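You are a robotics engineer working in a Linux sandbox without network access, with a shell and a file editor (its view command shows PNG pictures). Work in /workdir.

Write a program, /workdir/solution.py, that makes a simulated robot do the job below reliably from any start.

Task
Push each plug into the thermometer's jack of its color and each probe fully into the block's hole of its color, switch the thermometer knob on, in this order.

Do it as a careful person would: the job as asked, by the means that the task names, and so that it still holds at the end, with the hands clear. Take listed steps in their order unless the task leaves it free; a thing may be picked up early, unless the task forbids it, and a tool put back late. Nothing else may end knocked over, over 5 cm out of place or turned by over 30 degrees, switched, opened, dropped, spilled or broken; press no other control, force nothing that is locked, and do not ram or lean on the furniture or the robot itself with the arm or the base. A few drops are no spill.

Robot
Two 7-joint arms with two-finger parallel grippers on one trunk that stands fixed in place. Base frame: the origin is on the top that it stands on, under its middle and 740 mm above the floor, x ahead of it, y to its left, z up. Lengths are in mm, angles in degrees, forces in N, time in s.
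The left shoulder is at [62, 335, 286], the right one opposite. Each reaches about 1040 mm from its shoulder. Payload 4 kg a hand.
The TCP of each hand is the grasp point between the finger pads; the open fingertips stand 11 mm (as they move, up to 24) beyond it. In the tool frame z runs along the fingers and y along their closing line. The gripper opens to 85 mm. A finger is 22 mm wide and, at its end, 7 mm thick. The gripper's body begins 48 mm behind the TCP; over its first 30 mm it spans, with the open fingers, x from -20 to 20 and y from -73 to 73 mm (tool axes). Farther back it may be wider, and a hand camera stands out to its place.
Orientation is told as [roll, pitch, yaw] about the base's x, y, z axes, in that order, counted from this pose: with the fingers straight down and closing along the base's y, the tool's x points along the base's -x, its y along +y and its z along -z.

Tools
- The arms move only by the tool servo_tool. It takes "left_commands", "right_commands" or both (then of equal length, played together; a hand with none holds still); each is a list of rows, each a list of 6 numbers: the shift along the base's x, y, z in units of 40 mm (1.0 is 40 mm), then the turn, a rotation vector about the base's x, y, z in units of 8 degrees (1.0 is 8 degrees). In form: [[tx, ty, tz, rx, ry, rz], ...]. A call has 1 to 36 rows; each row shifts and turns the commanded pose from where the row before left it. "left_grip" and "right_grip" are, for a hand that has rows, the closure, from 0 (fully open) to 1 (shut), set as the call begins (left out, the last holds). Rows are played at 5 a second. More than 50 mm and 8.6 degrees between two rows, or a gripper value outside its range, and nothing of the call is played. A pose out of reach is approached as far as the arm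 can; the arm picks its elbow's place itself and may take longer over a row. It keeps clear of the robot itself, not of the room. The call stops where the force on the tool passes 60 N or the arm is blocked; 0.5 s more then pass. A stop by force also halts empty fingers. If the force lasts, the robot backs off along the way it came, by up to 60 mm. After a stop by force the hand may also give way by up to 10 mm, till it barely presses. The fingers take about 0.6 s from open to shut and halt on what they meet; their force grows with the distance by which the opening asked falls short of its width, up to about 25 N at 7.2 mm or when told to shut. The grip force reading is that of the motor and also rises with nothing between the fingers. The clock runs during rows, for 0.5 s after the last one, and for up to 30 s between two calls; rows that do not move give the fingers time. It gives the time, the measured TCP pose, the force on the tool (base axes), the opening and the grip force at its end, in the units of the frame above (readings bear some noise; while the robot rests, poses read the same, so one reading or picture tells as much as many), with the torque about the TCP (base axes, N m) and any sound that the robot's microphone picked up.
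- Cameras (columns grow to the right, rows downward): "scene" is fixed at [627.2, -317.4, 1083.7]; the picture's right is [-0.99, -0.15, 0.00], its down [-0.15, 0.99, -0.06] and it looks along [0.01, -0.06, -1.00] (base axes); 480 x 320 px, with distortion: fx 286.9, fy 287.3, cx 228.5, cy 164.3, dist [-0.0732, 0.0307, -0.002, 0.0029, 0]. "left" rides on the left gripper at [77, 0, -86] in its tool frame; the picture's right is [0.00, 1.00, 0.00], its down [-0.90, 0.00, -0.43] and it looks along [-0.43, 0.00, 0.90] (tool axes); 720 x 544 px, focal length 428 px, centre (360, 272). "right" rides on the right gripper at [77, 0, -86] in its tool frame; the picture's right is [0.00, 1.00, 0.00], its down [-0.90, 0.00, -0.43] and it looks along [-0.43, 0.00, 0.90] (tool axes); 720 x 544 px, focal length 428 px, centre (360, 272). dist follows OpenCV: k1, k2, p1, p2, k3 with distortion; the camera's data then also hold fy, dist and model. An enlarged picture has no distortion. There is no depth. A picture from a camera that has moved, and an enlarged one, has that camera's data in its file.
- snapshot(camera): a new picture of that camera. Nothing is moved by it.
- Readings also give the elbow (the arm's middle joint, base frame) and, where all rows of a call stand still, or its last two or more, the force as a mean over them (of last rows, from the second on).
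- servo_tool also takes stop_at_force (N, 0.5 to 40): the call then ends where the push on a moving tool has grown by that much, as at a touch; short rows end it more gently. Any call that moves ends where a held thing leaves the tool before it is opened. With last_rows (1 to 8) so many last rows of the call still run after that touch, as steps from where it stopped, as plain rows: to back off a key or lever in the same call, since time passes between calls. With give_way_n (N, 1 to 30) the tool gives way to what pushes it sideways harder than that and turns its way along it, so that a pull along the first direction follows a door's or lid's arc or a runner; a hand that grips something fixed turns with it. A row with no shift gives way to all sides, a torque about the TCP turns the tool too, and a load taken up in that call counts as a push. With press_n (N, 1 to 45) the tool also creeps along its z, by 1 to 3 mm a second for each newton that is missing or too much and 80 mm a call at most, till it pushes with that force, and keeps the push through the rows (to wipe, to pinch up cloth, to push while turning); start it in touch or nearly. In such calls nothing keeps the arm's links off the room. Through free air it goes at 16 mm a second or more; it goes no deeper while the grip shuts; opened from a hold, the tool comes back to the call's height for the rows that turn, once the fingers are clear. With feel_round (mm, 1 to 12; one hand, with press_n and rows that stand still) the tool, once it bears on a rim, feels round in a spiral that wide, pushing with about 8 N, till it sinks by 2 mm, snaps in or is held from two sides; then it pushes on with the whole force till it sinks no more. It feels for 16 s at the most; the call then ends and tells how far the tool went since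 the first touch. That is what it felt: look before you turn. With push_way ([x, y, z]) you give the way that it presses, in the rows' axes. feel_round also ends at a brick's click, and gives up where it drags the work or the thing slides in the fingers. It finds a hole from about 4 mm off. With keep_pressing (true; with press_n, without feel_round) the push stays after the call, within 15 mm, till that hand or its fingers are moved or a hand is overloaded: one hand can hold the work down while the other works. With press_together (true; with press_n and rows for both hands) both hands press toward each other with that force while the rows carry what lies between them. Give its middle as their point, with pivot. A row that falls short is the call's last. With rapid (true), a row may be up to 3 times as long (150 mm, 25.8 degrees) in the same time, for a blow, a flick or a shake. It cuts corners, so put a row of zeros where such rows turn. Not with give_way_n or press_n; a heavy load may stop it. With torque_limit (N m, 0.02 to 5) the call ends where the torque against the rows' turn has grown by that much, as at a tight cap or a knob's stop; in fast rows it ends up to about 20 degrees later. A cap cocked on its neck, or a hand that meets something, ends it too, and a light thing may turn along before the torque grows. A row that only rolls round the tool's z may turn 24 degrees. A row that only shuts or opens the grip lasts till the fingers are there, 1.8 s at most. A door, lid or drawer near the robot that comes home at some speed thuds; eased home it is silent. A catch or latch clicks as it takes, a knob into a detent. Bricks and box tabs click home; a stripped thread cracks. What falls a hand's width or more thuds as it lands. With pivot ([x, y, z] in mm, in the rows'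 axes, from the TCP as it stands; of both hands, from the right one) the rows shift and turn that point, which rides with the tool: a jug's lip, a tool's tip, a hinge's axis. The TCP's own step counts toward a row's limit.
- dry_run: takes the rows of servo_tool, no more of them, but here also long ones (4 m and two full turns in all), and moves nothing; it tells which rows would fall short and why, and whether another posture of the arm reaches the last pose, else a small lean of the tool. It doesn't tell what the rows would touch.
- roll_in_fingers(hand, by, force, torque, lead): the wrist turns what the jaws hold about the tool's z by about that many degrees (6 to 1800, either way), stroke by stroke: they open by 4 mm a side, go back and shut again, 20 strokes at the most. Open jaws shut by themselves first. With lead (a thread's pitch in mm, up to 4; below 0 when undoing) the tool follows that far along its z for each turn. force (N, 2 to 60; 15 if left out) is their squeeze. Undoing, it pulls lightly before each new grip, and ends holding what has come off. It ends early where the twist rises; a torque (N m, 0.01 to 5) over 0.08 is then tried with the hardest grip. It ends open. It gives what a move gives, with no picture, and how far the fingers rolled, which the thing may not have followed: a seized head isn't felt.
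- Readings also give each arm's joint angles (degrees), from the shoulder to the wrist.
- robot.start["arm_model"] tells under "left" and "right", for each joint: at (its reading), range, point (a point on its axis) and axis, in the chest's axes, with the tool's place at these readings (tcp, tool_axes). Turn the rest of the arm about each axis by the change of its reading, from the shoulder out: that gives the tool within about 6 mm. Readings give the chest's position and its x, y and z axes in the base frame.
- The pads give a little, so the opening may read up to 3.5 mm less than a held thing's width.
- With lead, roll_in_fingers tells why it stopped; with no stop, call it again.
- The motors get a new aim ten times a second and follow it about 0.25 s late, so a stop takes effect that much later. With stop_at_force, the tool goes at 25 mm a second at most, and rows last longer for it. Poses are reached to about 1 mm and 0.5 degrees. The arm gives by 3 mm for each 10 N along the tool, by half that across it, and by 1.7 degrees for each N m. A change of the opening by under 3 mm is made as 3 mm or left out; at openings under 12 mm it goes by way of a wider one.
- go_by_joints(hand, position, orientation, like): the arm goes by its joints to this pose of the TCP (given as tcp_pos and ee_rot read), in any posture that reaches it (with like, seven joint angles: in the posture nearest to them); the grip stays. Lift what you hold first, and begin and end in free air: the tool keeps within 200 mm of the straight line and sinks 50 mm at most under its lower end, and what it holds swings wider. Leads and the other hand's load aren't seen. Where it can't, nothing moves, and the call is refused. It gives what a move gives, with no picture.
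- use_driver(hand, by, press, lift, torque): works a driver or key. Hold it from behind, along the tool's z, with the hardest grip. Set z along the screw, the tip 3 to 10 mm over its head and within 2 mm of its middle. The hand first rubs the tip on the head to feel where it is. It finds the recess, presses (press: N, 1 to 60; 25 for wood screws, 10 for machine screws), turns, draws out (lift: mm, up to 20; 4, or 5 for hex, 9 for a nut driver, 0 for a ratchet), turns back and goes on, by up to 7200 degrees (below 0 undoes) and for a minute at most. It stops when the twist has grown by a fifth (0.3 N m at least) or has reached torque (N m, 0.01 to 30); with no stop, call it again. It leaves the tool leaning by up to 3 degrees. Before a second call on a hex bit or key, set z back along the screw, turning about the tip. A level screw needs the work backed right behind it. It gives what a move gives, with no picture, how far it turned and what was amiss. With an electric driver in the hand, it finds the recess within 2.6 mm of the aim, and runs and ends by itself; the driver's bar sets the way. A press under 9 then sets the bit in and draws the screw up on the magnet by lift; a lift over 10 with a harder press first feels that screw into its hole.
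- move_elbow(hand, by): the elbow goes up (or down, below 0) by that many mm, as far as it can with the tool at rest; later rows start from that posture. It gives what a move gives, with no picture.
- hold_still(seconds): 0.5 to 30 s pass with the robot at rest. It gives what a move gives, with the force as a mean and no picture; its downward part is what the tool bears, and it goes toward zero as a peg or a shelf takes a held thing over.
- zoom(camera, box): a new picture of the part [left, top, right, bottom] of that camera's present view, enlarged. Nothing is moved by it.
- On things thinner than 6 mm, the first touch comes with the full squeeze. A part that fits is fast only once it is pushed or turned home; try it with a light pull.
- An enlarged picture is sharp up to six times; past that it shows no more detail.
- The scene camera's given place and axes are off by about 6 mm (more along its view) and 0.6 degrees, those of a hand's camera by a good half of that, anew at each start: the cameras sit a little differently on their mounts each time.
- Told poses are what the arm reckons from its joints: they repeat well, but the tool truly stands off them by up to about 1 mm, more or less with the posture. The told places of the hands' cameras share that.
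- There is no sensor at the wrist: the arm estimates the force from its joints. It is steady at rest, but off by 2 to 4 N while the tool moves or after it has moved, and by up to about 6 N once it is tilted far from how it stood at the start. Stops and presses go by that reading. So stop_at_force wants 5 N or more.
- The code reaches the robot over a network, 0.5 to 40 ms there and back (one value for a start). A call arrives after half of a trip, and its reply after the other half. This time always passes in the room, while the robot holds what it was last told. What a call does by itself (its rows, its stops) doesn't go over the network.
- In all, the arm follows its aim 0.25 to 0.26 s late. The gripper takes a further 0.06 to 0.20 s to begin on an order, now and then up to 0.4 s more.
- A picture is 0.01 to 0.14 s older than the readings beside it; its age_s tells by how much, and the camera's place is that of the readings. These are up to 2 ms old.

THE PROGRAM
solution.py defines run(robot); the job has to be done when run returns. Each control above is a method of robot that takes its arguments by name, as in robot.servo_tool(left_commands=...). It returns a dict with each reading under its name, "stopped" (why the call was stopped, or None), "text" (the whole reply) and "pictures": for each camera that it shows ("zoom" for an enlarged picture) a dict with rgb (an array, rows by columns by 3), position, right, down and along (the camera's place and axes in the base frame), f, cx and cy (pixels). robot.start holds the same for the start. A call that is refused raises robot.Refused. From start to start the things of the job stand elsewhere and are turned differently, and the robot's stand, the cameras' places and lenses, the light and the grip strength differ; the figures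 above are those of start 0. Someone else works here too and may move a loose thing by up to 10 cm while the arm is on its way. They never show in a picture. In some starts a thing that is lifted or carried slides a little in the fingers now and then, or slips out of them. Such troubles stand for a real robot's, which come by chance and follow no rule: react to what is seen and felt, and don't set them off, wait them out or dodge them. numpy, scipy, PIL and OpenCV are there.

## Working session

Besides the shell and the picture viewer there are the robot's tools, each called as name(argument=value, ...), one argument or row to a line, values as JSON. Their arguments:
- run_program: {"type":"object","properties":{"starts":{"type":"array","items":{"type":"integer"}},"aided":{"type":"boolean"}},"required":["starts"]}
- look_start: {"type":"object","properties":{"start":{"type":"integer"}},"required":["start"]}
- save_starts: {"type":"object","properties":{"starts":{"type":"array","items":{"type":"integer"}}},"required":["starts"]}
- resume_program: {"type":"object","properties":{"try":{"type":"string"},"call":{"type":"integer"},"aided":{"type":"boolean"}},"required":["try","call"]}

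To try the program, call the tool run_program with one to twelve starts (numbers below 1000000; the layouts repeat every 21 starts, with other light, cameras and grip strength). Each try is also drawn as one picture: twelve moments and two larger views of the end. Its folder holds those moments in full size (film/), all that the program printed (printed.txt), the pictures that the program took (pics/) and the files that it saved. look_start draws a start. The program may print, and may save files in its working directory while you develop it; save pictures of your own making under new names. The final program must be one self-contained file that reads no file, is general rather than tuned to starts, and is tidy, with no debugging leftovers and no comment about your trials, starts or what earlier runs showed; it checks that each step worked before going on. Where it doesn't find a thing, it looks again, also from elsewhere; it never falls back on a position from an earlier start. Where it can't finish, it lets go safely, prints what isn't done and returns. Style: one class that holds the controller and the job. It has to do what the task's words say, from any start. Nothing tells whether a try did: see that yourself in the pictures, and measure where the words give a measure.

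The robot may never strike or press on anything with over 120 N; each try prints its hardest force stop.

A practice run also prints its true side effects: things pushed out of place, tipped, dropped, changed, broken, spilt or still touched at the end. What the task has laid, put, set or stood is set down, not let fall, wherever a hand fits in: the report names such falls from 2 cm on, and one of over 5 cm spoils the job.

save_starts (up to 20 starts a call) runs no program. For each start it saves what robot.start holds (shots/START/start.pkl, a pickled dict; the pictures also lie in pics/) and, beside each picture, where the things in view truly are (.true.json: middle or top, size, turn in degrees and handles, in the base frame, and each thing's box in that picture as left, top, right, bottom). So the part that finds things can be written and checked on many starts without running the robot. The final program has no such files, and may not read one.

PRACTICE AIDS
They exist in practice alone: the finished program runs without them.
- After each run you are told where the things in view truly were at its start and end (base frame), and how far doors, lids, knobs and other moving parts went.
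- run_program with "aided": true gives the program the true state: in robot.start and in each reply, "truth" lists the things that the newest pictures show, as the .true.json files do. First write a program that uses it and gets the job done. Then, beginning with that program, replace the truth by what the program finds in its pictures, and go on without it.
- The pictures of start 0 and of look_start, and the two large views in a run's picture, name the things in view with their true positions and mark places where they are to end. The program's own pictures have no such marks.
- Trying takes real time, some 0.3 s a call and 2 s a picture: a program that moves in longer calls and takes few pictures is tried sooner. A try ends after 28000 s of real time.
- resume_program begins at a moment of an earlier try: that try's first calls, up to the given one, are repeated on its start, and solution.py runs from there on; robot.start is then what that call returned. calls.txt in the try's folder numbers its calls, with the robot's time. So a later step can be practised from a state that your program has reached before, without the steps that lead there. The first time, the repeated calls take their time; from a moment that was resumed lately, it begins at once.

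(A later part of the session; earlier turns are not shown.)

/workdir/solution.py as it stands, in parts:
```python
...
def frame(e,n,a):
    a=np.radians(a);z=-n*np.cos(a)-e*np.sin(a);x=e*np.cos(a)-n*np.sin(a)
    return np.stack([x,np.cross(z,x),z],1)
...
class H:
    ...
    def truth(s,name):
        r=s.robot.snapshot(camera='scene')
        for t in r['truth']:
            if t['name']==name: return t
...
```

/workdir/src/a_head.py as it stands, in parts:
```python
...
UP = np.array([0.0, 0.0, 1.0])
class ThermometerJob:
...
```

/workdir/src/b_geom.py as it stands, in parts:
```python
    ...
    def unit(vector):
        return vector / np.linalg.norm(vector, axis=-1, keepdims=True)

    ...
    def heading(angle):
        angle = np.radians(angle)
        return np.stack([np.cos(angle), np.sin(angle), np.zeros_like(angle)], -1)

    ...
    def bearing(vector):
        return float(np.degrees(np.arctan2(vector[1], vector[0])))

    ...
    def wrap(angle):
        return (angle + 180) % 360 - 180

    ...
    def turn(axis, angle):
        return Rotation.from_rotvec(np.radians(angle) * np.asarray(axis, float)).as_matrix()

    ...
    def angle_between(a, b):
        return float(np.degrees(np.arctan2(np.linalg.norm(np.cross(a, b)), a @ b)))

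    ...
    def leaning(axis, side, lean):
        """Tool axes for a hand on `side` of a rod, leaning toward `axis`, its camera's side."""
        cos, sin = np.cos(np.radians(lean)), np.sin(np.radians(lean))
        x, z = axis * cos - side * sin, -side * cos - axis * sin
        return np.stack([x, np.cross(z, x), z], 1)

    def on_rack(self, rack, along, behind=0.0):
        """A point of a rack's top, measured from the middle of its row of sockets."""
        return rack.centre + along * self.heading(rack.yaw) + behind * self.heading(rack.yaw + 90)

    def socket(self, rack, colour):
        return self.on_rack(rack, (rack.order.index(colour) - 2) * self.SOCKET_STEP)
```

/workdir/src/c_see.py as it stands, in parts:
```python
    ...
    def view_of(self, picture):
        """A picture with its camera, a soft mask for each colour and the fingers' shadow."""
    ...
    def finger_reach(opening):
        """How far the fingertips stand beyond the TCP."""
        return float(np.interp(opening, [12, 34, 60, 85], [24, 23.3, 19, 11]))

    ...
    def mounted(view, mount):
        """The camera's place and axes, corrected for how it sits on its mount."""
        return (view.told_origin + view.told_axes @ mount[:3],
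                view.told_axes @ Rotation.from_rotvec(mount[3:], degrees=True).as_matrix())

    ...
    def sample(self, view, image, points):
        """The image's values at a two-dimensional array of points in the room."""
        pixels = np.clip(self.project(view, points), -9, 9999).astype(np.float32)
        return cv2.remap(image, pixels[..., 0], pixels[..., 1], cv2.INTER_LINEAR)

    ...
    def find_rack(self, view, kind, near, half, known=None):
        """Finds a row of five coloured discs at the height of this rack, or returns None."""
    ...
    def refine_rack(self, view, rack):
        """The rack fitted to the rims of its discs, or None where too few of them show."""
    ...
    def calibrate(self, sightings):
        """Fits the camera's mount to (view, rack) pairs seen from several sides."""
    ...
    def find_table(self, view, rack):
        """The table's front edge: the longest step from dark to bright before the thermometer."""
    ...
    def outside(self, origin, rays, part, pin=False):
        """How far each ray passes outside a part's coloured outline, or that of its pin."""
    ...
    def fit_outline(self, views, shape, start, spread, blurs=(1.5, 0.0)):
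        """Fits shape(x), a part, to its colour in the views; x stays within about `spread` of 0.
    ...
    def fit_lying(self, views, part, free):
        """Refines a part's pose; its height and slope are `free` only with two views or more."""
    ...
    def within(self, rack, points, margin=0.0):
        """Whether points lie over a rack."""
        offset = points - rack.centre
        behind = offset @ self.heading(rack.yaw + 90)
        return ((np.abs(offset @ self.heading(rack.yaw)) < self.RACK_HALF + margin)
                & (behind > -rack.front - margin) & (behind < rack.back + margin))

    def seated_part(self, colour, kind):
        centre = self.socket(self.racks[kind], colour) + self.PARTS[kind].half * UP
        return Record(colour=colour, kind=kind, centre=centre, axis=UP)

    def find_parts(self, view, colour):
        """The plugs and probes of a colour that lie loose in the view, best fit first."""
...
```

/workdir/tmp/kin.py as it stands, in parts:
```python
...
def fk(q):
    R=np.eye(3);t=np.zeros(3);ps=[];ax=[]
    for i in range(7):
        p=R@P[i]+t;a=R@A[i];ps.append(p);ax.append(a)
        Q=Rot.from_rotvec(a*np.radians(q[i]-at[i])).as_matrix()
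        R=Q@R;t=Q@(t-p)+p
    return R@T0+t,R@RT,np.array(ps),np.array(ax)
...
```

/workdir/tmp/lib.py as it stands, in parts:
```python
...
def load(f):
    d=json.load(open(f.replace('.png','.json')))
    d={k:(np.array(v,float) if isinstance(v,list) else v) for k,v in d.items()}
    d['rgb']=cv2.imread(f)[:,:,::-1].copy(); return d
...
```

```bash
cd /workdir; cat > src/a2_init.py <<'E'
    class Setback(Exception):
        """A step did not work out and has to be tried afresh."""

    def __init__(self, robot):
        self.robot = robot
        model = robot.start["arm_model"]["right"]
        joints = np.array(model["point"] + [model["tcp"]]) + robot.start["chest position"]
        self.shoulder = np.array([*joints[0, :2], joints[1, 2]])
        self.upper, self.fore, self.hand = np.linalg.norm(np.diff(joints[1::2], axis=0), axis=1)
        self.mount = np.zeros(6)
        self.table, self.held = None, None
        self.racks, self.loose, self.seated = {}, {}, set()
        self.read(robot.start)

E
cat > src/d_move.py <<'E'
    # ------------------------------------------------------------------ reach and clearance

    def posture(self, pose, spare=0.0):
        """Joint angles for a pose with the forearm unrolled; None near a limit or singularity."""
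        tcp, axes = pose
        line = tcp - self.hand * axes[:, 2] - self.shoulder
        reach = np.linalg.norm(line)
        if not 300 < reach < self.upper + self.fore - 9 - spare:
            return None
        at_shoulder, at_wrist = (np.degrees(np.arccos((a * a + reach ** 2 - b * b) / (2 * a * reach)))
                                 for a, b in ((self.upper, self.fore), (self.fore, self.upper)))
        bend = self.angle_between(line, axes[:, 2]) - at_wrist
        if not 2 + spare / 2 < bend < 112 - spare / 2:
            return None
        hinge = self.unit(np.cross(line, axes[:, 2]))
        arm = self.turn(hinge, -at_shoulder) @ line / reach
        roll = np.degrees(np.arctan2(axes[:, 0] @ hinge, -axes[:, 1] @ hinge))
        if abs(roll) > 160 - spare or arm[2] < -0.2:
            return None
        swing = self.bearing(arm)
        twist = np.degrees(np.arctan2(hinge @ np.cross(self.heading(swing + 90), arm),
                                      hinge @ self.heading(swing + 90)))
        return np.array([swing, self.angle_between(arm, UP), twist, at_shoulder + at_wrist, 0, bend, roll])

    def hand_balls(self, opening):
        """Balls (x, y, z, radius in the tool frame) that cover the fingers, and the rest."""
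        tip, half = self.finger_reach(opening), opening / 2
        fingers = [(x, side * (half + 3.5), tip - z, 4.5)
                   for x, side, z in product((-7, 0, 7), (-1, 1), (4, 12, 20, 28))]
        body = [(0, side * y, z, radius) for side in (-1, 1) for y, z, radius in (
            (half + 9, tip - 32, 12), (half + 17, tip - 54, 14), (half / 2 + 38, -55, 15),
            (52, -74, 17), (24, -68, 21), (0, -68, 21))]
        body += [(x, y, z, 6) for x, y, z in product((75, 93), (-9, 9), (-106, -84))]
        body += [(58, y, -148, 26) for y in (-26, 0, 26)]
        body += [(-42, y, z, 15) for y, z in product((-10, 10), (-97, -120))]
        body += [(0, 0, -z, 46) for z in range(125, 330, 40)]
        return np.array(fingers, float), np.array(body, float)

    def rod_distance(self, points, part):
        """How far points are from a part's surface."""
        size = self.PARTS[part.kind]
        offset = points - part.centre
        along = offset @ part.axis
        return np.min([np.linalg.norm(offset - np.clip(along, low, high)[:, None] * part.axis, axis=1) - radius
                       for low, high, radius in ((3 - size.half, size.half, size.radius),
                                                 (-size.half - size.pin, size.half + 10, 2.2))], 0)

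    def clearance(self, pose, balls, table=True):
        """The least gap between balls on the tool and the table, wall, racks and seated parts."""
        points = pose[0] + balls[:, :3] @ pose[1].T
        gaps = [points[:, 2] if table else np.full(len(points), np.inf)]
        if self.table:
            inward = (points - self.table.front) @ self.table.inward
            gaps.append(self.TABLE_DEPTH - inward)
            # Nothing is known of the room beside the table, so the arm does not stretch out there.
            gaps.append(np.maximum(inward + 50, 735 - np.linalg.norm((points - self.shoulder)[:, :2], axis=1)))
        boxes = [(self.on_rack(rack, 0, (rack.back - rack.front) / 2), rack.yaw, self.RACK_HALF,
                  (rack.back + rack.front) / 2, rack.top) for rack in self.racks.values()]
        if "plug" in self.racks:
            meter = self.racks["plug"]
            boxes.append((self.on_rack(meter, *self.KNOB_PLACE), meter.yaw, 8, 15, self.KNOB_TOP))
        for centre, yaw, length, width, top in boxes:
            local = np.abs((points - centre) @ self.turn(UP, yaw)) - (length, width, 0)
            local[:, 2] = points[:, 2] - top
            gaps.append(np.linalg.norm(np.maximum(local, 0), axis=1) + np.minimum(local.max(1), 0))
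        gaps += [self.rod_distance(points, self.seated_part(*name)) for name in self.seated]
        return float((np.min(gaps, 0) - balls[:, 3]).min())

    @staticmethod
    def between(start, end, about, step, turn=7.5):
        """Poses from after `start` up to `end` that carry the tool's point `about` straight."""
        first, last = (tcp + axes @ about for tcp, axes in (start, end))
        spin = Rotation.from_matrix(end[1] @ start[1].T).as_rotvec(degrees=True)
        length = np.linalg.norm(last - first) + np.radians(np.linalg.norm(spin)) * np.linalg.norm(about)
        count = int(max(1, np.ceil(length / step), np.ceil(np.linalg.norm(spin) / turn)))
        shares = np.arange(1, count + 1) / count
        turned = Rotation.from_rotvec(np.outer(shares, spin), degrees=True).as_matrix() @ start[1]
        return [(first + share * (last - first) - axes @ about, axes) for share, axes in zip(shares, turned)]

    def route(self, start, goal, height):
        """Poses from start to goal, at `height` or as much above it as needed; None if none."""
        balls = np.vstack(self.hand_balls(self.opening))
        if self.held:
            size = self.PARTS[self.held.kind]
            rod = self.held.centre + np.outer(np.linspace(2 - size.half - size.pin, size.half, 9), self.held.axis)
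            balls = np.vstack([balls, np.c_[rod, np.full(9, 3.0)]])
        margin = min(8.0, self.clearance(start, balls) - 1.5, self.clearance(goal, balls) - 1.5)
        middle = (start[0] + goal[0]) / 2
        outward = self.unit((middle - self.shoulder) * (1, 1, 0))
        upright = (self.shoulder * (1, 1, 0) + outward * min(540, (middle - self.shoulder) @ outward)
                   + middle[2] * UP, self.leaning(outward, UP, 0))
        for via, rise, draw in product(([], [upright]), (0, 30, 70, 120, 180), (0, 60)):
            level = max(height, min(start[0][2], goal[0][2])) + rise
            stops = [start]
            for tcp, axes in [start] + via + [goal]:
                lift = max(level - tcp[2], 0)
                back = self.unit((self.shoulder - tcp) * (1, 1, 0)) * min(draw, lift / 2)
                stops.append((tcp + lift * UP + back, axes))
            stops.append(goal)
            poses = [pose for a, b in zip(stops, stops[1:]) if a[0] is not b[0]
                     for pose in self.between(a, b, np.zeros(3), 22 if self.held else 40)]
            joints = [self.posture(pose) for pose in poses]
            if (all(q is not None for q in joints[3:] + joints[-1:])
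                    and np.all(np.abs(np.diff([q[6] for q in joints if q is not None])) < 60)
                    and all(self.clearance(pose, balls) >= margin for pose in poses)):
                return poses
        return None

    # ------------------------------------------------------------------ motion

    def read(self, reply):
        self.tcp = np.array(reply["right_tcp_pos"], float)
        self.axes = (Rotation.from_euler("xyz", reply["right_ee_rot"], degrees=True).as_matrix()
                     @ np.diag([-1.0, 1.0, -1.0]))
        self.opening = reply["right_grip_width"]
        return reply

    def play(self, poses, rest=0, **options):
        """Leads the tool through poses, then rests for some rows. Returns the last reply."""
        rows, (tcp, axes) = [], (self.tcp, self.axes)
        for pose in poses:
            spin = Rotation.from_matrix(pose[1] @ axes.T).as_rotvec(degrees=True)
            rows.append([*((pose[0] - tcp) / 40).tolist(), *(spin / 8).tolist()])
            tcp, axes = pose
        rows += [[0.0] * 6] * rest
        for first in range(0, len(rows), 36):
            reply = self.read(self.robot.servo_tool(right_commands=rows[first:first + 36], **options))
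            if reply["stopped"]:
                break
        return reply

    def move(self, pose, step=20.0, about=(0.0, 0.0, 0.0), **options):
        return self.play(self.between((self.tcp, self.axes), pose, np.array(about), step), **options)

    def shift(self, offset, step=20.0, **options):
        return self.move((self.tcp + offset, self.axes), step, **options)

    def settle(self, pose, about, tolerance=0.4):
        """Moves to a pose and trims what the arm misses at the tool's point `about`."""
        self.move(pose, about=about, rest=1)
        for _ in range(3):
            miss = pose[0] + pose[1] @ about - self.tcp - self.axes @ about
            if np.linalg.norm(miss) < tolerance:
                break
            self.shift(miss, rest=1)

    def open_to(self, width):
        return self.play([], rest=3, right_grip=float(np.clip(1 - width / 85, 0, 1)))

    def travel(self, goal, height=0.0):
        """Goes to a pose by a clear route, and by the joints where the servo falls short."""
        for _ in range(3):
            poses = self.route((self.tcp, self.axes), goal, height)
            if poses is None:
                raise self.Setback("no clear way for the hand")
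            reply = self.play(poses, rest=1)
            self.check_hold()
            if np.linalg.norm(self.tcp - goal[0]) < 5 and np.trace(self.axes.T @ goal[1]) > 2.997:
                return
            if not reply["stopped"]:
                self.unwind()
        raise self.Setback("the arm did not get where it was sent")

    def unwind(self):
        """Lifts the hand and brings the arm back into its usual posture."""
        self.shift(max(0, 200 - self.tcp[2]) * UP)
        for draw in (0, 60, 120):
            tcp = self.tcp + draw * self.unit((self.shoulder - self.tcp) * (1, 1, 0))
            joints = self.posture((tcp, self.axes))
            if joints is not None:
                angles = Rotation.from_matrix(self.axes @ np.diag([-1.0, 1.0, -1.0])).as_euler("xyz", degrees=True)
                self.read(self.robot.go_by_joints(hand="right", position=tcp.tolist(),
                                                  orientation=angles.tolist(), like=joints.tolist()))
                return

    def check_hold(self):
        if self.held and self.opening < 2 * self.PARTS[self.held.kind].radius - 4:
            self.held = None
            raise self.Setback("it slipped out of the fingers")

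    # ------------------------------------------------------------------ looking about

    def look(self):
        return self.view_of(self.robot.snapshot(camera="right")["pictures"]["right"])

    def safe_height(self):
        """How high the empty hand travels to pass over the cords of what is seated."""
        return max([120.0] + [self.RACKS[kind].top + 150 for _, kind in self.seated])

    def look_at(self, target, distance, tilt=12.0, swing=0.0):
        """Takes a picture of a place from about that distance, tilt and swing round it."""
        home = self.table.yaw - 90 if self.table else self.bearing(self.shoulder - target)
        balls = np.vstack(self.hand_balls(self.opening))
        choices = product((0, 40, 90, 160), (0, -12, 12, 24), (0, -25, 25, -50, 50, -75))
        for farther, steeper, aside in sorted(choices, key=lambda c: c[0] / 3 + abs(c[1]) + abs(c[2]) / 3):
            side, slant = self.heading(home + swing + aside), np.radians(tilt + steeper)
            axes = self.leaning(UP, side, 74.5 - tilt - steeper)
            camera = target + (distance + farther) * (UP * np.cos(slant) + side * np.sin(slant))
            pose = camera - axes @ self.CAMERA, axes
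            if (self.posture(pose, 10) is not None and self.clearance(pose, balls) > 30
                    and self.route((self.tcp, self.axes), pose, self.safe_height())):
                self.travel(pose, self.safe_height())
                return self.look()
        raise self.Setback("no place to look from")

    def update_racks(self, view, half=40):
        """Measures anew the racks that the view shows, and returns their kinds."""
        seen = set()
        for kind, rack in self.racks.items():
            found = self.find_rack(view, kind, rack.centre, half, rack)
            found = found and self.refine_rack(view, found)
            if found:
                self.racks[kind] = found
                seen.add(kind)
        return seen

    def survey(self):
        """Finds the thermometer, the block and the table, and calibrates the hand camera."""
        for direction in (5, -20, 30, 5):
            target = (self.shoulder + 520 * self.heading(direction)) * (1, 1, 0)
            view = self.look_at(target, 520, 10 if direction else 25)
            racks = {kind: self.find_rack(view, kind, target, 320) for kind in self.RACKS}
            table = all(racks.values()) and self.find_table(view, racks["plug"])
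            if table:
                break
        else:
            raise self.Setback("the thermometer and the block are not to be seen")
        self.racks, self.table = racks, table
        views, sightings = [view], [(view, rack) for rack in racks.values()]
        for distance, tilt, swing in ((300, 15, 0), (300, 8, 45), (280, 25, -60), (240, 42, 0)):
            views.append(self.look_at(sum(rack.centre for rack in self.racks.values()) / 2, distance, tilt, swing))
            sightings += [(views[-1], self.racks[kind]) for kind in self.update_racks(views[-1], 130)]
        mount, error = self.calibrate(sightings)
        if error > 1.2:
            raise self.Setback("the pictures of the sockets do not agree")
        self.mount = mount
        for view in views:
            view.origin, view.axes = self.mounted(view, mount)
        self.update_racks(views[1])
        self.table = self.find_table(views[0], self.racks["plug"]) or self.table

    def note_parts(self, view, colours):
        """Remembers where the view shows loose parts, and returns the names of those."""
        found = {}
        for colour in colours:
            for part in reversed(self.find_parts(view, colour)):
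                found[colour, part.kind] = part
        self.loose.update(found)
        return set(found)

    def table_point(self, along, inward):
        """A point of the table, measured along it from the thermometer and in from its edge."""
        middle = (self.racks["plug"].centre - self.table.front) @ self.table.along
        return self.table.front + (middle + along) * self.table.along + inward * self.table.inward

    def sweep(self, wanted):
        """Looks over the table, part by part, till all the wanted parts have been seen."""
        self.loose = {}
        for along, inward, distance, tilt, swing in ((-90, 190, 460, 8, 0), (230, 180, 430, 15, -30),
                                                     (0, 230, 380, 0, 0), (-200, 200, 380, 15, 40),
                                                     (380, 220, 400, 20, -45), (0, 80, 380, 25, 0)):
            view = self.look_at(self.table_point(along, inward), distance, tilt, swing)
            self.update_racks(view, 130)
            self.note_parts(view, self.COLOURS)
            if set(wanted) <= set(self.loose):
                break

E
cat > src/e_job.py <<'E'
    # ------------------------------------------------------------------ gripping

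    def grip(self, part, lean, twist, slide):
        """A grip from above, with the pads' lowest corner just clear of what the part lies on."""
        size = self.PARTS[part.kind]
        side = self.unit(UP - part.axis * part.axis[2])
        axes = self.leaning(self.turn(side, twist) @ part.axis, side, lean)
        cos, sin = np.cos(np.radians(lean)), np.sin(np.radians(lean))
        x = np.clip(lean / 6, -6, 6)
        point = np.array([x, 0, 24 + (11 * abs(sin) - x * sin - size.radius + 0.7) / cos])
        skew = np.radians(abs(self.wrap(2 * twist)) / 2)
        opening = 2 * size.radius / np.cos(skew) + 20 * np.tan(skew) + 11
        return Record(lean=lean, twist=twist, slide=slide, point=point, opening=opening,
                      pose=(part.centre + slide * part.axis - axes @ point, axes))

    def in_tool(self, part, pose):
        return Record(colour=part.colour, kind=part.kind, centre=(part.centre - pose[0]) @ pose[1],
                      axis=part.axis @ pose[1])

    def in_room(self, part, pose):
        return Record(colour=part.colour, kind=part.kind, centre=pose[0] + pose[1] @ part.centre,
                      axis=pose[1] @ part.axis)

    def grip_risk(self, part, grip, view):
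        """What the fingers would meet besides the part: other parts, and cords in the view."""
        fingers, body = self.hand_balls(grip.opening)
        if (self.posture(grip.pose, 10) is None or self.posture((grip.pose[0] + 55 * UP, grip.pose[1]), 6) is None
                or self.clearance(grip.pose, body) < 4
                or self.clearance((grip.pose[0] + 1.5 * UP, grip.pose[1]), fingers, False) < 1):
            return None
        points = grip.pose[0] + fingers[:, :3] @ grip.pose[1].T
        risk = sum(8 * max(0, 6 - self.rod_distance(points, other).min())
                   for name, other in self.loose.items() if name != (part.colour, part.kind))
        if view is not None:
            closing = grip.pose[1][:, 1]
            ground = (part.centre + grip.slide * part.axis - 3 * UP
                      + np.linspace(-1, 1, 25)[:, None, None] * closing * (grip.opening / 2 + 8)
                      + np.linspace(-9, 9, 9)[None, :, None] * np.cross(closing, UP))
            rays = self.unit(ground - view.origin).reshape(-1, 3)
            beside = self.outside(view.origin, rays, part) > 2
            risk += 250 * np.mean([self.sample(view, mask, ground).ravel() * (beside | (name != part.colour))
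                                   for name, mask in view.masks.items()]) * len(view.masks)
        return risk

    def choose_grip(self, part, view, final):
        """The best grip for seating a part (`final`) or for merely moving it; None if none."""
        if final:
            slides = (6, 3) if part.kind == "plug" else (7, 0, 12, -7)
            options = [(abs(lean - 33) * 0.8 + abs(twist) * 0.7 + abs(slide - slides[0]) * 0.6, lean, twist, slide)
                       for lean, twist, slide in product((33, 28, 38, 23), (0, -10, 10, -20, 20), slides)]
        else:
            slides = (0, 6, -6) if part.kind == "plug" else (0, -9, 9)
            options = [(abs(lean) * 0.15 + abs(twist) * 0.6 + abs(slide) * 0.4 + flip / 20, lean, twist + flip, slide)
                       for lean, twist, slide, flip in product((0, -20, 20, -35, 35, -45, -55),
                                                               (0, -15, 15, -28, 28, -40, 40, -50, 50),
                                                               slides, (0, 180))]
        best = None
        for cost, *option in sorted(options):
            if best and cost >= best.cost:
                break
            grip = self.grip(part, *option)
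            risk = self.grip_risk(part, grip, view)
            if risk is not None and (best is None or cost + risk < best.cost):
                best, grip.cost = grip, cost + risk
        return best

    def inspect(self, name):
        """A close look at a loose part where it was last seen; it is sought if it has gone."""
        for _ in range(3):
            if name not in self.loose:
                self.sweep([name])
            if name in self.loose:
                view = self.look_at(self.loose[name].centre, 250, 8)
                self.update_racks(view)
                if name in self.note_parts(view, self.COLOURS):
                    return self.loose[name], view
                del self.loose[name]
        raise self.Setback("it is not to be seen")

    def pick(self, part, view, grip):
        """Checks the part's place from just above it, grips it and lifts it."""
        size = self.PARTS[part.kind]
        self.open_to(max(grip.opening, 45))
        self.travel((grip.pose[0] + 55 * UP, grip.pose[1]), self.safe_height())
        near = self.look()
        found = self.fit_lying([view, near], part, True)
        if found.misfit > 0.22 or np.linalg.norm(found.centre - part.centre) > 15:
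            raise self.Setback("it no longer lies where it was seen")
        grip = self.grip(found, grip.lean, grip.twist, grip.slide)
        if self.grip_risk(found, grip, None) is None:
            raise self.Setback("it lies otherwise than it seemed")
        self.open_to(grip.opening)
        tcp, axes = grip.pose
        self.settle((tcp + 16 * UP, axes), grip.point, 0.8)
        if self.shift(-19 * UP, 3, stop_at_force=6)["stopped"]:
            self.shift(0.7 * UP)
        self.play([], rest=4, right_grip=1.0)
        if abs(self.opening - 2 * size.radius) > (2 if grip.twist == 0 else 6):
            self.open_to(grip.opening)
            self.shift(55 * UP)
            raise self.Setback("the fingers did not close on it")
        self.held = Record(colour=part.colour, kind=part.kind)
        straight = self.grip(found, grip.lean, 180 * round(grip.twist / 180), grip.slide)
        self.held = self.in_tool(found, straight.pose)
        self.loose.pop((part.colour, part.kind), None)
        self.shift(45 * UP, 12)
        self.check_hold()
        return grip

    def lay_down(self, grip):
        """Lays the held part on a free spot before the thermometer, where it can be regripped."""
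        size = self.PARTS[self.held.kind]
        now = self.in_room(self.held, (self.tcp, self.axes))
        cord = self.bearing(now.centre + 60 * now.axis - self.table_point(0, 60))
        spots = []
        for along, inward, yaw in product(range(-200, 121, 20), range(50, 111, 15), range(-15, 196, 15)):
            part = Record(colour=now.colour, kind=now.kind, axis=self.heading(self.table.yaw + yaw),
                          centre=self.table_point(along, inward) + size.radius * UP)
            line = part.centre + np.outer(np.linspace(-size.half - size.pin, size.half + 35, 8), part.axis)
            edge = ((line - self.table.front) @ self.table.inward).min()
            if edge < 25 or any(self.within(rack, line, 22).any() for rack in self.racks.values()):
                continue
            crowd = sum(max(0, 35 - self.rod_distance(line, other).min()) for other in self.loose.values())
            spots.append((0.5 * abs(self.wrap(self.table.yaw + yaw - cord)) + 2 * crowd + max(0, 55 - edge)
                          + 0.08 * np.linalg.norm(part.centre - now.centre), len(spots), part))
        for _, _, part in sorted(spots):
            turned = [Record(**{**vars(part), "axis": self.turn(UP, angle) @ part.axis}) for angle in (-20, 0, 20)]
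            if any(self.grip_risk(other, self.grip(other, 28, 0, 6), None) is None for other in turned):
                continue
            place = self.grip(part, grip.lean, 180 * round(grip.twist / 180), grip.slide)
            above = place.pose[0] + 25 * UP, place.pose[1]
            if self.grip_risk(part, place, None) is not None and self.route((self.tcp, self.axes), above, 70):
                break
        else:
            raise self.Setback("there is no free spot to lay it down")
        self.travel(above, 70)
        self.shift(-17 * UP)
        self.shift(-12 * UP, 3, stop_at_force=6)
        self.loose[part.colour, part.kind], self.held = part, None
        self.open_to(2 * size.radius + 14)
        self.shift(60 * UP)

    # ------------------------------------------------------------------ seating

    def tip(self):
        """The held part's tip in the tool frame."""
        size = self.PARTS[self.held.kind]
        return self.held.centre - (size.half + size.pin) * self.held.axis

    def upright(self, point, swing):
        """The pose that stands the held part upright with its tip at a point."""
        side = self.unit(np.cross(self.held.axis, (0, 1, 0))) * -1
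        back = self.heading(self.racks[self.held.kind].yaw - 90 + swing)
        axes = (np.stack([UP, back, np.cross(UP, back)], 1)
                @ np.stack([self.held.axis, side, np.cross(self.held.axis, side)]))
        return point - axes @ self.tip(), axes

    def measure_held(self, view):
        """Refits where the held part sits between the fingers."""
        held = self.held
        side = np.cross(held.axis, (0, 1, 0))

        def shape(x):
            return self.in_room(Record(colour=held.colour, kind=held.kind,
                                       centre=held.centre + x[0] * held.axis + x[1] * side + (0, x[2], 0),
                                       axis=self.turn((0, 1, 0), x[3]) @ held.axis), view.tool)

        return self.fit_outline([view], shape, np.zeros(4), np.array([1.0, 1.0, 0.5, 4.0]), (0.8, 0.0))

    def seat(self):
        """Stands the held part over its socket and pushes it home."""
        colour, kind = self.held.colour, self.held.kind
        size = self.PARTS[kind]
        hole, swing = self.socket(self.racks[kind], colour), 0
        back = self.heading(self.racks[kind].yaw - 90)
        self.open_to(0)
        self.travel(self.upright(hole + 25 * UP + 25 * back, swing), 90)
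        view = self.look()
        self.update_racks(view)
        self.held = self.in_tool(self.measure_held(view), view.tool)
        hole = self.socket(self.racks[kind], colour)
        self.settle(self.upright(hole + 5 * UP, swing), self.tip())
        view = self.look()
        self.shift(-12 * UP, 2, stop_at_force=6)
        top = self.tcp[2]
        reply = self.play([], rest=3, press_n=20, feel_round=4, push_way=[0, 0, -1])
        view = self.look()
        if kind == "probe":
            reply = self.play([], rest=15, press_n=20, push_way=[0, 0, -1])
            view = self.look()
        depth = (self.tcp + self.axes @ self.tip())[2] - hole[2]
        self.held = None
        self.open_to(2 * size.radius + 13)
        self.shift(-40 * self.axes[:, 2])
        view = self.look()
        if depth < 3 - size.pin:
            self.seated.add((colour, kind))
        else:
            raise self.Setback("it did not go in")

    def install(self, name):
        for _ in range(4):
            part, view = self.inspect(name)
            final = self.choose_grip(part, view, True)
            grip = final or self.choose_grip(part, view, False)
            if grip is None:
                raise self.Setback("there is no way to grip it")
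            grip = self.pick(part, view, grip)
            if final:
                return self.seat()
            self.lay_down(grip)
        raise self.Setback("it does not come to lie well")

    def run(self):
        self.robot.go_by_joints(hand="left", position=[150, 20, 420], orientation=[0, 0, -30],
                                like=[70, 0, 0, 100, 0, 80, 120])
        self.survey()
        for kind in self.PARTS:
            for colour in ("green", "purple", "yellow", "red", "blue"):
                for _ in range(2):
                    try:
                        self.open_to(85)
                        self.sweep([(c, kind) for c in self.COLOURS if (c, kind) not in self.seated])
                        self.install((colour, kind))
                        print(colour, kind, "seated")
                        break
                    except self.Setback as trouble:
                        print(colour, kind, trouble)
                        if self.held:
                            return


def run(robot):
    ThermometerJob(robot).run()
E
cat > src/z_dev.py <<'E'


# ---------------- dev wrapper
import time, functools, traceback, pickle
np.set_printoptions(precision=1, suppress=True, linewidth=220)
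_U=np.array([1,-1,0])/2**.5;_V=np.array([1,1,0])/2**.5
def _uv(p): p=np.asarray(p,float); return np.array([p@_U,p@_V,p[2]])
_f=open('log.txt','w')
def LOG(*a): print(*a,file=_f,flush=True)
def _fmt(x):
    if isinstance(x,Record):
        d=vars(x)
        if 'axis' in d: return '<%s %s c=%s hd=%.0f sl=%.0f%s>'%(x.colour,x.kind,_uv(x.centre),ThermometerJob.wrap(ThermometerJob.bearing(x.axis)+45),np.degrees(np.arcsin(np.clip(x.axis[2],-1,1))),' m=%.2f'%x.misfit if 'misfit' in d else '')
        if 'lean' in d: return '<grip %d %d %d cost %.0f>'%(x.lean,x.twist,x.slide,d.get('cost',-1))
        if 'rays' in d: return '<view %s>'%d.get('n')
        if 'order' in d: return '<rack %s %s %.1f>'%(x.kind,_uv(x.centre),x.yaw+45)
    if isinstance(x,(tuple,list)): return '('+','.join(map(_fmt,x))+')'
    if isinstance(x,float): return '%.2f'%x
    return str(x)
class _Robot:
    def __init__(s,r): s.r=r; s.n=0; s.start=r.start; s.Refused=r.Refused; s.truth={}
    def __getattr__(s,name):
        def call(**k):
            s.n+=1
            out=getattr(s.r,name)(**k)
            for t in out.get('truth') or []: s.truth[t['name']]=t
            if 'right_tcp_pos' in out:
                kk={a:(len(b) if 'commands' in a else round(b,2) if isinstance(b,float) else b) for a,b in k.items()}
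                LOG('    #%d t=%.0f'%(s.n,out['t']),name[:5],*['%s=%s'%(a.replace('right_','')[:7],b) for a,b in kk.items()],_uv(out['right_tcp_pos']),'q',np.round(out['right_joint angles']).astype(int),'F',_uv(out.get('right_mean force',out['right_force'])),'w',out['right_grip_width'],(out['stopped'] or '')[:90],*[l for l in out['text'].split('\n') if 'heard' in l])
            else: LOG('    #%d'%s.n,name,k.get('camera'))
            return out
        return call
def _wrap(name):
    f=getattr(ThermometerJob,name)
    @functools.wraps(f)
    def g(self,*a,**k):
        if name in _ENTER: LOG('>',name,_fmt(a))
        try: r=f(self,*a,**k)
        except ThermometerJob.Setback as e:
            if not hasattr(e,'logged'): LOG('!!',name,e); e.logged=1
            raise
        if name=='look':
            r.n=self.robot.n
            pickle.dump(dict(tcp=self.tcp,axes=self.axes,opening=self.opening,mount=self.mount,held=self.held,racks=dict(self.racks),seated=set(self.seated),table=self.table,truth=dict(self.robot.truth)),open('state_%03d.pkl'%r.n,'wb'))
        elif name in _EXIT:
            LOG('<',name,_fmt(r))
            p=r[0] if name=='inspect' else r
            if isinstance(p,Record) and hasattr(p,'axis'):
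                t=self.robot.truth.get(p.colour+' '+p.kind)
                if t: LOG('  truth',_uv(t['centre']),'hd',t['yaw']+135,'tilt',t.get('tilt'),'mine',_uv(p.centre-p.axis*(2 if p.kind=='plug' else 30)))
        if name=='survey': LOG('mount',self.mount,_fmt(list(self.racks.values())),self.table.yaw)
        if name=='sweep': LOG('loose',_fmt(list(self.loose.values())))
        return r
    setattr(ThermometerJob,name,g)
_ENTER='survey sweep inspect pick lay_down seat install unwind switch_on'.split()
_EXIT='inspect choose_grip measure_held calibrate find_needle seated_error knob_angle'.split()
for _n in set(_ENTER+_EXIT+['look']):
    if hasattr(ThermometerJob,_n): _wrap(_n)
def run(robot):
    t=time.time()
    try: ThermometerJob(_Robot(robot)).run()
    except Exception: traceback.print_exc(); LOG(traceback.format_exc())
    print('real %.0f s'%(time.time()-t))
E
cat > build.sh <<'E'
#!/bin/bash
cd /workdir/src
cat a_head.py a2_init.py b_geom.py c_see.py d_move.py e_job.py > ../tmp/job.py
if [ "$1" = final ]; then cp ../tmp/job.py ../solution.py; else cat ../tmp/job.py z_dev.py $1 > ../solution.py; fi
python3 -m py_compile ../solution.py && wc -l ../solution.py
E
chmod +x build.sh; ./build.sh
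cat > tmp/tk.py <<'E'
import sys,pickle; sys.path.insert(0,'tmp')
from job import *
import kin
class R: start=pickle.load(open('shots/0/start.pkl','rb'))
j=ThermometerJob(R); print(j.shoulder,j.upper,j.fore,j.hand)
for q in ([-62,76,-60,88,0,23,86],[10,60,-12,73,0,80,12],[-8,14,32,82,0,85,-140]):
    p,A=kin.fk(np.array(q,float))[:2]; print(q,j.posture((p,A)))
E
python3 tmp/tk.py
```

```text
937 ../solution.py
[  60. -330.  286.] 420.81222653340296 314.426986755272 309.5004038769578
[-62, 76, -60, 88, 0, 23, 86] [-63.  75. -61.  89.   0.  23.  85.]
[10, 60, -12, 73, 0, 80, 12] [ 10.  60. -12.  73.   0.  80.  12.]
[-8, 14, 32, 82, 0, 85, -140] [  -9.   15.   30.   81.    0.   85. -140.]
```

run_program(
  starts=[0,4],
  aided=true,
)

```text
start 0: the program ran to its end; ended at 222 s after 138 calls; force stops 0; side effects: th red plug is still touched; picture: runs/008_start0/film.png
truly, at the start (base frame, mm): red lead middle [872.0, -500.0, 2.0]; red plug middle [793.0, -599.0, 6.0], turned -49.0 degrees; red probe middle [738.0, -589.0, 7.0], turned -49.0 degrees; yellow lead middle [829.0, -430.0, 2.0]; yellow plug middle [749.0, -528.0, 6.0], turned -48.0 degrees; yellow probe middle [695.0, -518.0, 7.0], turned -48.0 degrees; green lead middle [477.0, -141.0, 2.0]; green plug middle [405.0, -246.0, 6.0], turned -44.0 degrees; green probe middle [351.0, -240.0, 7.0], turned -44.0 degrees; blue lead middle [939.0, -522.0, 2.0]; blue plug middle [893.0, -640.0, 6.0], turned -31.0 degrees; blue probe middle [838.0, -647.0, 7.0], turned -31.0 degrees; purple lead middle [573.0, -187.0, 2.0]; purple plug middle [492.0, -285.0, 6.0], turned -49.0 degrees; purple probe middle [438.0, -275.0, 7.0], turned -49.0 degrees; thermometer knob middle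 [666.0, -441.0, 43.0], turned to 0.0 degrees (shut 0.0, open 90.0)
truly, at the end (base frame, mm): red lead middle [730.0, -496.0, 13.0]; red plug middle [588.0, -492.0, 49.0], turned -107.0 degrees; yellow lead middle [732.0, -386.0, 77.0]; yellow probe middle [684.0, -512.0, 7.0], turned 143.0 degrees; green lead middle [567.0, -250.0, 38.0]; green plug middle [646.0, -349.0, 46.0], turned -48.0 degrees; green probe middle [345.0, -223.0, 7.0], turned -90.0 degrees; blue lead middle [939.0, -522.0, 2.0]; blue plug middle [893.0, -640.0, 6.0], turned -31.0 degrees; blue probe middle [838.0, -647.0, 7.0], turned -31.0 degrees; purple lead middle [573.0, -187.0, 2.0]; purple plug middle [492.0, -285.0, 6.0], turned -49.0 degrees; purple probe middle [438.0, -275.0, 7.0], turned -49.0 degrees; thermometer knob middle [666.0, -441.0, 43.0], turned to 0.0 degrees (shut 0.0, open 90.0); meat thermometer middle [626.0, -370.0, 17.0], turned -44.0 degrees; probe block middle [727.0, -300.0, 40.0], turned -52.0 degrees
truly, parts that move: thermometer knob turns from 0 (shut) to 90 (open) degrees: 0 at the start, 0 to 0 on the way, 0 at the end
green plug seated
purple plug it lies otherwise than it seemed
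purple plug it lies otherwise than it seemed
yellow plug seated
red plug no clear way for the hand
real 176 s

start 4: the program ran to its end; ended at 680 s after 374 calls; force stops 0; side effects: th blue probe is still touched; th blue lead is still touched; picture: runs/008_start4/film.png
truly, at the start (base frame, mm): red lead middle [862.0, -489.0, 2.0]; red plug middle [794.0, -596.0, 6.0], turned -42.0 degrees; red probe middle [738.0, -591.0, 7.0], turned -42.0 degrees; yellow lead middle [809.0, -405.0, 2.0]; yellow plug middle [752.0, -518.0, 6.0], turned -36.0 degrees; yellow probe middle [698.0, -520.0, 7.0], turned -36.0 degrees; green lead middle [485.0, -105.0, 2.0]; green plug middle [436.0, -222.0, 6.0], turned -32.0 degrees; green probe middle [382.0, -227.0, 7.0], turned -32.0 degrees; blue lead middle [956.0, -502.0, 2.0]; blue plug middle [898.0, -614.0, 6.0], turned -37.0 degrees; blue probe middle [843.0, -615.0, 7.0], turned -37.0 degrees; purple lead middle [530.0, -179.0, 2.0]; purple plug middle [484.0, -297.0, 6.0], turned -31.0 degrees; purple probe middle [429.0, -304.0, 7.0], turned -31.0 degrees; thermometer knob middle [654.0, -453.0, 43.0], turned to 0.0 degrees (shut 0.0, open 90.0)
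truly, at the end (base frame, mm): red lead middle [845.0, -476.0, 2.0]; red plug middle [756.0, -561.0, 6.0], turned -39.0 degrees; red probe middle [725.0, -578.0, 7.0], turned -40.0 degrees; yellow lead middle [716.0, -487.0, 6.0]; yellow probe middle [696.0, -520.0, 7.0], turned -15.0 degrees; green lead middle [607.0, -277.0, 43.0]; green plug middle [594.0, -346.0, 46.0], turned -48.0 degrees; green probe middle [609.0, -270.0, 25.0], turned 139.0 degrees; blue lead middle [618.0, -353.0, 104.0]; blue plug middle [446.0, -330.0, 6.0], turned 38.0 degrees; blue probe middle [725.0, -307.0, 140.0], turned 123.0 degrees; purple lead middle [563.0, -349.0, 51.0]; purple plug middle [650.0, -408.0, 46.0], turned -50.0 degrees; purple probe middle [464.0, -355.0, 11.0], turned 172.0 degrees; probe block middle [713.0, -255.0, 40.0], turned -46.0 degrees; meat thermometer middle [572.0, -366.0, 17.0], turned -48.0 degrees
truly, parts that move: thermometer knob turns from 0 (shut) to 90 (open) degrees: 0 at the start, 0 to 0 on the way, 0 at the end
green plug seated
purple plug seated
yellow plug it lies otherwise than it seemed
yellow plug it lies otherwise than it seemed
red plug it lies otherwise than it seemed
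red plug it lies otherwise than it seemed
blue plug it no longer lies where it was seen
blue plug it no longer lies where it was seen
green probe seated
purple probe seated
yellow probe it no longer lies where it was seen
yellow probe it no longer lies where it was seen
red probe it no longer lies where it was seen
red probe it no longer lies where it was seen
blue probe it did not go in
blue probe it did not go in
real 661 s
```

```bash
cd /workdir; cut -c1-230 runs/008_start0/log.txt | head -120
```

```text
    #1 t=3 go_by hand=left positio=[150, 20, 420] orienta=[0, 0, -30] like=[70, 0, 0, 100, 0, 80, 120] [676.6 -99.  357.6] q [  -8   14   32   82   -8   85 -140] F [-0.  -0.1  0.1] w 85.1 
> survey ()
    #2 t=10 servo command=31 [530.3 112.7 402.8] q [  0  -7  -4 101  -1  60   1] F [-1.8  1.   1. ] w 85.1 
    #3 snapshot right
    #4 t=13 servo command=10 [720.  156.3 232.9] q [-29  30 -12  89 -28  51  81] F [-1.2  0.3  0.7] w 85.1 
    #5 snapshot right
    #6 t=15 servo command=10 [773.2 202.1 244.7] q [-21  56 -15  34 -11  96 102] F [-1.3 -0.1  1.4] w 85.1 
    #7 snapshot right
    #8 t=22 servo command=21 [597.6 247.5 196.1] q [ 64  39  54 105   9  29 -70] F [-0.8  0.4  1.7] w 85.1 
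    #9 snapshot right
    #10 t=28 servo command=21 [716.7 126.9 124.5] q [-76  72 -68 106  12  19  76] F [-2.3  0.3 -0.5] w 85.1 
    #11 snapshot right
< calibrate ([-0.5 -1.9  0.1 -0.4 -0.2 -0.1],0.19)
mount [-0.5 -1.9  0.1 -0.4 -0.2 -0.1] (<rack plug [705.2 211.4  34. ] 0.9>,<rack probe [727.5 302.7  80. ] -6.7>) -44.55888822805572
    #12 t=30 servo command=3 grip=0.0 [716.8 126.6 124.8] q [-76  72 -68 106  12  19  76] F [-2.3  0.3 -0.5] w 85.1 
> sweep (((red,plug),(yellow,plug),(green,plug),(blue,plug),(purple,plug)))
    #13 t=32 servo command=10 [615.7  90.1 345.9] q [-70  22 -70  92   3  64  49] F [-2.  -0.3  0.5] w 85.1 
    #14 snapshot right
    #15 t=36 servo command=10 [870.6  66.8 302.3] q [-56  40 -47  70  12  55  33] F [-1.2  0.1  1.1] w 85.1 
    #16 snapshot right
loose (<red probe c=[942.6 136.5   7. ] hd=86 sl=0 m=0.05>,<yellow plug c=[905.5 160.2   6. ] hd=87 sl=0 m=0.06>,<yellow probe c=[862.5 156.    7. ] hd=86 sl=0 m=0.05>,<green plug c=[463.1 116.4   6. ] hd=91 sl=-0 m=0.07>,<green p
> install ((green,plug))
> inspect ((green,plug))
    #17 t=40 servo command=14 [493.2  51.5 144.1] q [-68  35 -68 127  18  33  62] F [-1.6  0.8  0.3] w 85.1 
    #18 snapshot right
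< inspect (<green plug c=[462.1 117.1   6. ] hd=91 sl=0 m=0.06>,<view 18>)
  truth [460.3 112.4   6. ] hd 91.0 tilt 90 mine [462.1 115.1   6. ]
< choose_grip <grip 33 0 6 cost 0>
> pick (<green plug c=[462.1 117.1   6. ] hd=91 sl=0 m=0.06>,<view 18>,<grip 33 0 6 cost 0>)
    #19 t=42 servo command=3 grip=0.47 [493.4  51.6 144.1] q [-68  35 -68 127  18  33  62] F [-1.1  0.8  0.4] w 45.2 
    #20 t=45 servo command=12 [462.  130.7  81.1] q [  8  52 -29  89  30  81  -2] F [0.8 1.6 1.1] w 45.2 
    #21 snapshot right
    #22 t=46 servo command=3 grip=0.73 [462.  130.7  81.5] q [  8  52 -29  89  30  81  -2] F [0.7 1.9 1.4] w 23.2 
    #23 t=48 servo command=4 [461.8 131.3  40.5] q [ 10  58 -27  86  31  80  -2] F [1.1 1.8 1.6] w 23.2 
    #24 t=50 servo command=7 stop_at=6 [462.  131.2  25.9] q [ 10  59 -26  86  31  79  -3] F [0.4 1.8 2.9] w 23.2 stopped in row 7 (right hand): the force on the tool changed by as much as was asked; the 
    #25 t=50 servo command=1 [462.  131.3  26.9] q [ 10  59 -26  86  31  79  -3] F [0.6 1.6 1.7] w 23.2 
    #26 t=52 servo command=4 grip=1.0 [462.  131.3  26.8] q [ 10  59 -26  86  31  79  -3] F [0.7 1.6 1.7] w 12.2 
    #27 t=53 servo command=4 [461.5 130.7  71.5] q [ 10  54 -27  86  29  83  -1] F [1.2 1.2 2. ] w 12.2 
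> seat ()
    #28 t=54 servo command=3 grip=1.0 [461.5 130.9  71. ] q [ 10  54 -27  86  29  83  -1] F [1.2 1.2 2.1] w 12.2 
    #29 t=58 servo command=16 [707.5 165.5 100.8] q [-71  77 -70 105  32  17  57] F [-2.4  0.6 -0.1] w 12.2 
    #30 snapshot right
< measure_held <green plug c=[707.6 188.6  87.2] hd=-88 sl=87 m=0.19>
  truth [706.4 187.4  85. ] hd 88.0 tilt 3 mine [707.6 188.7  85.2]
    #31 t=59 servo command=3 [706.  187.4  82.3] q [-65  74 -65 104  32  14  54] F [-1.9  0.5  0.9] w 12.2 
    #32 t=60 servo command=2 [704.9 188.2  81.7] q [-65  74 -65 104  32  14  54] F [-1.8  0.8  0.8] w 12.2 
    #33 t=61 servo command=2 [706.3 188.2  82. ] q [-65  74 -65 104  32  14  54] F [-1.8  0.8  0.8] w 12.2 
    #34 t=62 servo command=2 [705.8 187.5  81.8] q [-65  74 -65 104  32  14  54] F [-1.6  1.2  0.8] w 12.2 
    #35 snapshot right
    #36 t=64 servo command=6 stop_at=6 [704.8 188.6  73.9] q [-65  75 -64 104  33  13  54] F [-2.3 -0.1  2.5] w 12.2 stopped in row 6 (right hand): the force on the tool changed by as much as was asked; the 
    #37 t=69 servo command=3 press_n=20 feel_ro=4 push_wa=[0, 0, -1] [705.5 188.2  56.4] q [-70  89 -70 102  36  16  63] F [-3.3 -0.8 12.4] w 12.2 stopped in row 3 (right hand): it sank and bears again, or is held from two sides; 
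    #38 snapshot right
    #39 t=70 servo command=3 grip=0.71 [705.5 188.2  56.4] q [-70  89 -70 102  36  16  63] F [-2.5 -0.4 -0.6] w 24.7 
    #40 t=71 servo command=3 [706.4 152.6  75. ] q [-75  88 -72 104  35  20  64] F [-1.8 -0.3  0.3] w 24.7 
    #41 snapshot right
    #42 t=73 servo command=3 grip=0.0 [706.4 152.7  74.5] q [-75  88 -72 104  35  20  64] F [-2.   0.1  0.5] w 85.1 
> sweep (((red,plug),(yellow,plug),(blue,plug),(purple,plug)))
    #43 t=76 servo command=11 [617.3  90.2 346.9] q [-74  31 -85  92  18  66  36] F [-1.2 -1.4  0.3] w 85.1 
    #44 snapshot right
    #45 t=79 servo command=10 [870.   66.9 301. ] q [-60  46 -62  69  28  58  23] F [-1.7  0.9  0.4] w 85.1 
    #46 snapshot right
loose (<red probe c=[942.3 136.5   7. ] hd=86 sl=0 m=0.05>,<yellow plug c=[905.3 160.    6. ] hd=87 sl=0 m=0.06>,<yellow probe c=[862.3 155.9   7. ] hd=86 sl=0 m=0.05>,<green probe c=[426.7 107.9   7. ] hd=43 sl=0 m=0.06>,<purple 
> install ((purple,plug))
> inspect ((purple,plug))
    #47 t=83 servo command=13 [553.5  79.3 144.1] q [-64  36 -66 125  32  27  25] F [-1.8  1.7  1.6] w 85.1 
    #48 snapshot right
< inspect (<purple plug c=[552.2 150.2   6. ] hd=86 sl=0 m=0.06>,<view 48>)
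  truth [549.4 146.4   6. ] hd 86.0 tilt 90 mine [552.1 148.2   6. ]
< choose_grip <grip 33 0 6 cost 0>
> pick (<purple plug c=[552.2 150.2   6. ] hd=86 sl=0 m=0.06>,<view 48>,<grip 33 0 6 cost 0>)
    #49 t=85 servo command=3 grip=0.47 [553.9  79.3 144.2] q [-64  36 -66 125  32  27  25] F [-1.9  1.7  1.7] w 45.2 
    #50 t=88 servo command=13 [553.  163.1  81.8] q [ -2  61 -39  71  40  94   0] F [-0.4 -0.6  2.6] w 45.2 
    #51 snapshot right
!! pick it lies otherwise than it seemed
    #52 t=90 servo command=3 grip=0.0 [553.  163.   81.8] q [ -2  61 -39  71  40  94   0] F [-0.4 -0.6  2.7] w 85.1 
> sweep (((red,plug),(yellow,plug),(blue,plug),(purple,plug)))
    #53 t=93 servo command=13 [616.5  90.8 346. ] q [-73  26 -77  92   9  65  43] F [-1.5  0.6  0.8] w 85.1 
    #54 snapshot right
    #55 t=96 servo command=10 [870.2  66.9 300.9] q [-58  42 -54  70  19  56  29] F [-1.5  0.7  0.5] w 85.1 
    #56 snapshot right
loose (<red probe c=[942.9 136.6   7. ] hd=86 sl=0 m=0.05>,<yellow plug c=[905.7 160.    6. ] hd=87 sl=0 m=0.06>,<yellow probe c=[862.7 155.9   7. ] hd=86 sl=0 m=0.05>,<green probe c=[426.4 107.4   7. ] hd=43 sl=0 m=0.06>,<purple 
> install ((purple,plug))
> inspect ((purple,plug))
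    #57 t=100 servo command=13 [552.3  78.1 144.8] q [-62  32 -61 125  22  24  35] F [-0.   0.4  0. ] w 85.1 
    #58 snapshot right
< inspect (<purple plug c=[551.9 150.2   6. ] hd=86 sl=0 m=0.06>,<view 58>)
  truth [549.4 146.4   6. ] hd 86.0 tilt 90 mine [551.8 148.2   6. ]
< choose_grip <grip 33 0 6 cost 0>
> pick (<purple plug c=[551.9 150.2   6. ] hd=86 sl=0 m=0.06>,<view 58>,<grip 33 0 6 cost 0>)
    #59 t=101 servo command=3 grip=0.47 [552.5  78.2 145. ] q [-62  32 -61 125  22  24  35] F [-0.   0.4  0. ] w 45.2 
    #60 t=104 servo command=13 [552.3 162.7  81.2] q [  0  60 -34  71  36  92   3] F [-0.3  2.1  2. ] w 45.2 
    #61 snapshot right
!! pick it lies otherwise than it seemed
    #62 t=106 servo command=3 grip=0.0 [552.4 162.6  81.4] q [  0  60 -34  71  36  92   3] F [-0.2  2.   1.9] w 85.1 
> sweep (((red,plug),(yellow,plug),(blue,plug),(purple,plug)))
    #63 t=109 servo command=13 [616.4  90.3 345.3] q [-68  20 -66  92   1  64  51] F [-1.6  0.1  0.5] w 85.1 
    #64 snapshot right
    #65 t=112 servo command=10 [869.9  66.8 301.8] q [-55  39 -44  70   9  55  35] F [-0.2 -0.8 -0.2] w 85.1 
    #66 snapshot right
loose (<red probe c=[942.4 136.9   7. ] hd=86 sl=0 m=0.05>,<yellow plug c=[905.3 160.2   6. ] hd=87 sl=0 m=0.06>,<yellow probe c=[862.4 156.4   7. ] hd=86 sl=0 m=0.05>,<green probe c=[426.4 107.2   7. ] hd=44 sl=0 m=0.06>,<purple 
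> install ((yellow,plug))
> inspect ((yellow,plug))
    #67 t=115 servo command=8 [875.3  95.4 143.9] q [-46  52 -38  72  18  46  35] F [-1.3 -0.1  0.4] w 85.1 
    #68 snapshot right
< inspect (<yellow plug c=[905.  159.6   6. ] hd=87 sl=0 m=0.06>,<view 68>)
  truth [903.  156.3   6. ] hd 87.0 tilt 90 mine [904.9 157.6   6. ]
< choose_grip None
< choose_grip <grip -20 0 0 cost 3>
> pick (<yellow plug c=[905.  159.6   6. ] hd=87 sl=0 m=0.06>,<view 68>,<grip -20 0 0 cost 3>)
    #69 t=118 servo command=3 grip=0.47 [875.4  95.5 144.4] q [-46  52 -38  72  18  46  35] F [-1.3 -0.1  0.3] w 45.2 
    #70 t=120 servo command=8 [905.  155.7  81.3] q [-37  68 -41  46  22  63  54] F [-1.3  0.1  0.8] w 45.2 
    #71 snapshot right
    #72 t=121 servo command=3 grip=0.73 [905.2 155.5  81.7] q [-37  68 -41  46  22  64  55] F [-1.7  0.1  0.4] w 23.2 
    #73 t=123 servo command=4 [904.2 154.5  41.8] q [-39  71 -42  51  22  56  57] F [-2.2 -0.8  0.6] w 23.2 
    #74 t=125 servo command=7 stop_at=6 [904.1 154.6  26.7] q [-39  72 -42  51  22  55  57] F [-2.5 -0.2  1.7] w 23.2 stopped in row 7 (right hand): the force on the tool changed by as much as was asked; the 
    #75 t=126 servo command=1 [904.3 154.6  26.7] q [-39  72 -42  51  22  55  57] F [-2.5 -0.1  1.2] w 23.2 
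    #76 t=127 servo command=4 grip=1.0 [904.3 154.5  27. ] q [-39  72 -42  51  22  55  57] F [-2.4 -0.5  1.1] w 12.2 
    #77 t=128 servo command=4 [904.5 154.9  72.1] q [-39  68 -42  50  21  59  57] F [-1.5 -0.4  0.1] w 12.2 
> lay_down (<grip -20 0 0 cost -1>)
    #78 t=131 servo command=11 [763.   63.4  51.7] q [-22  41  -6 106  13  13  -8] F [-2.2  1.2  0.5] w 12.2 
```

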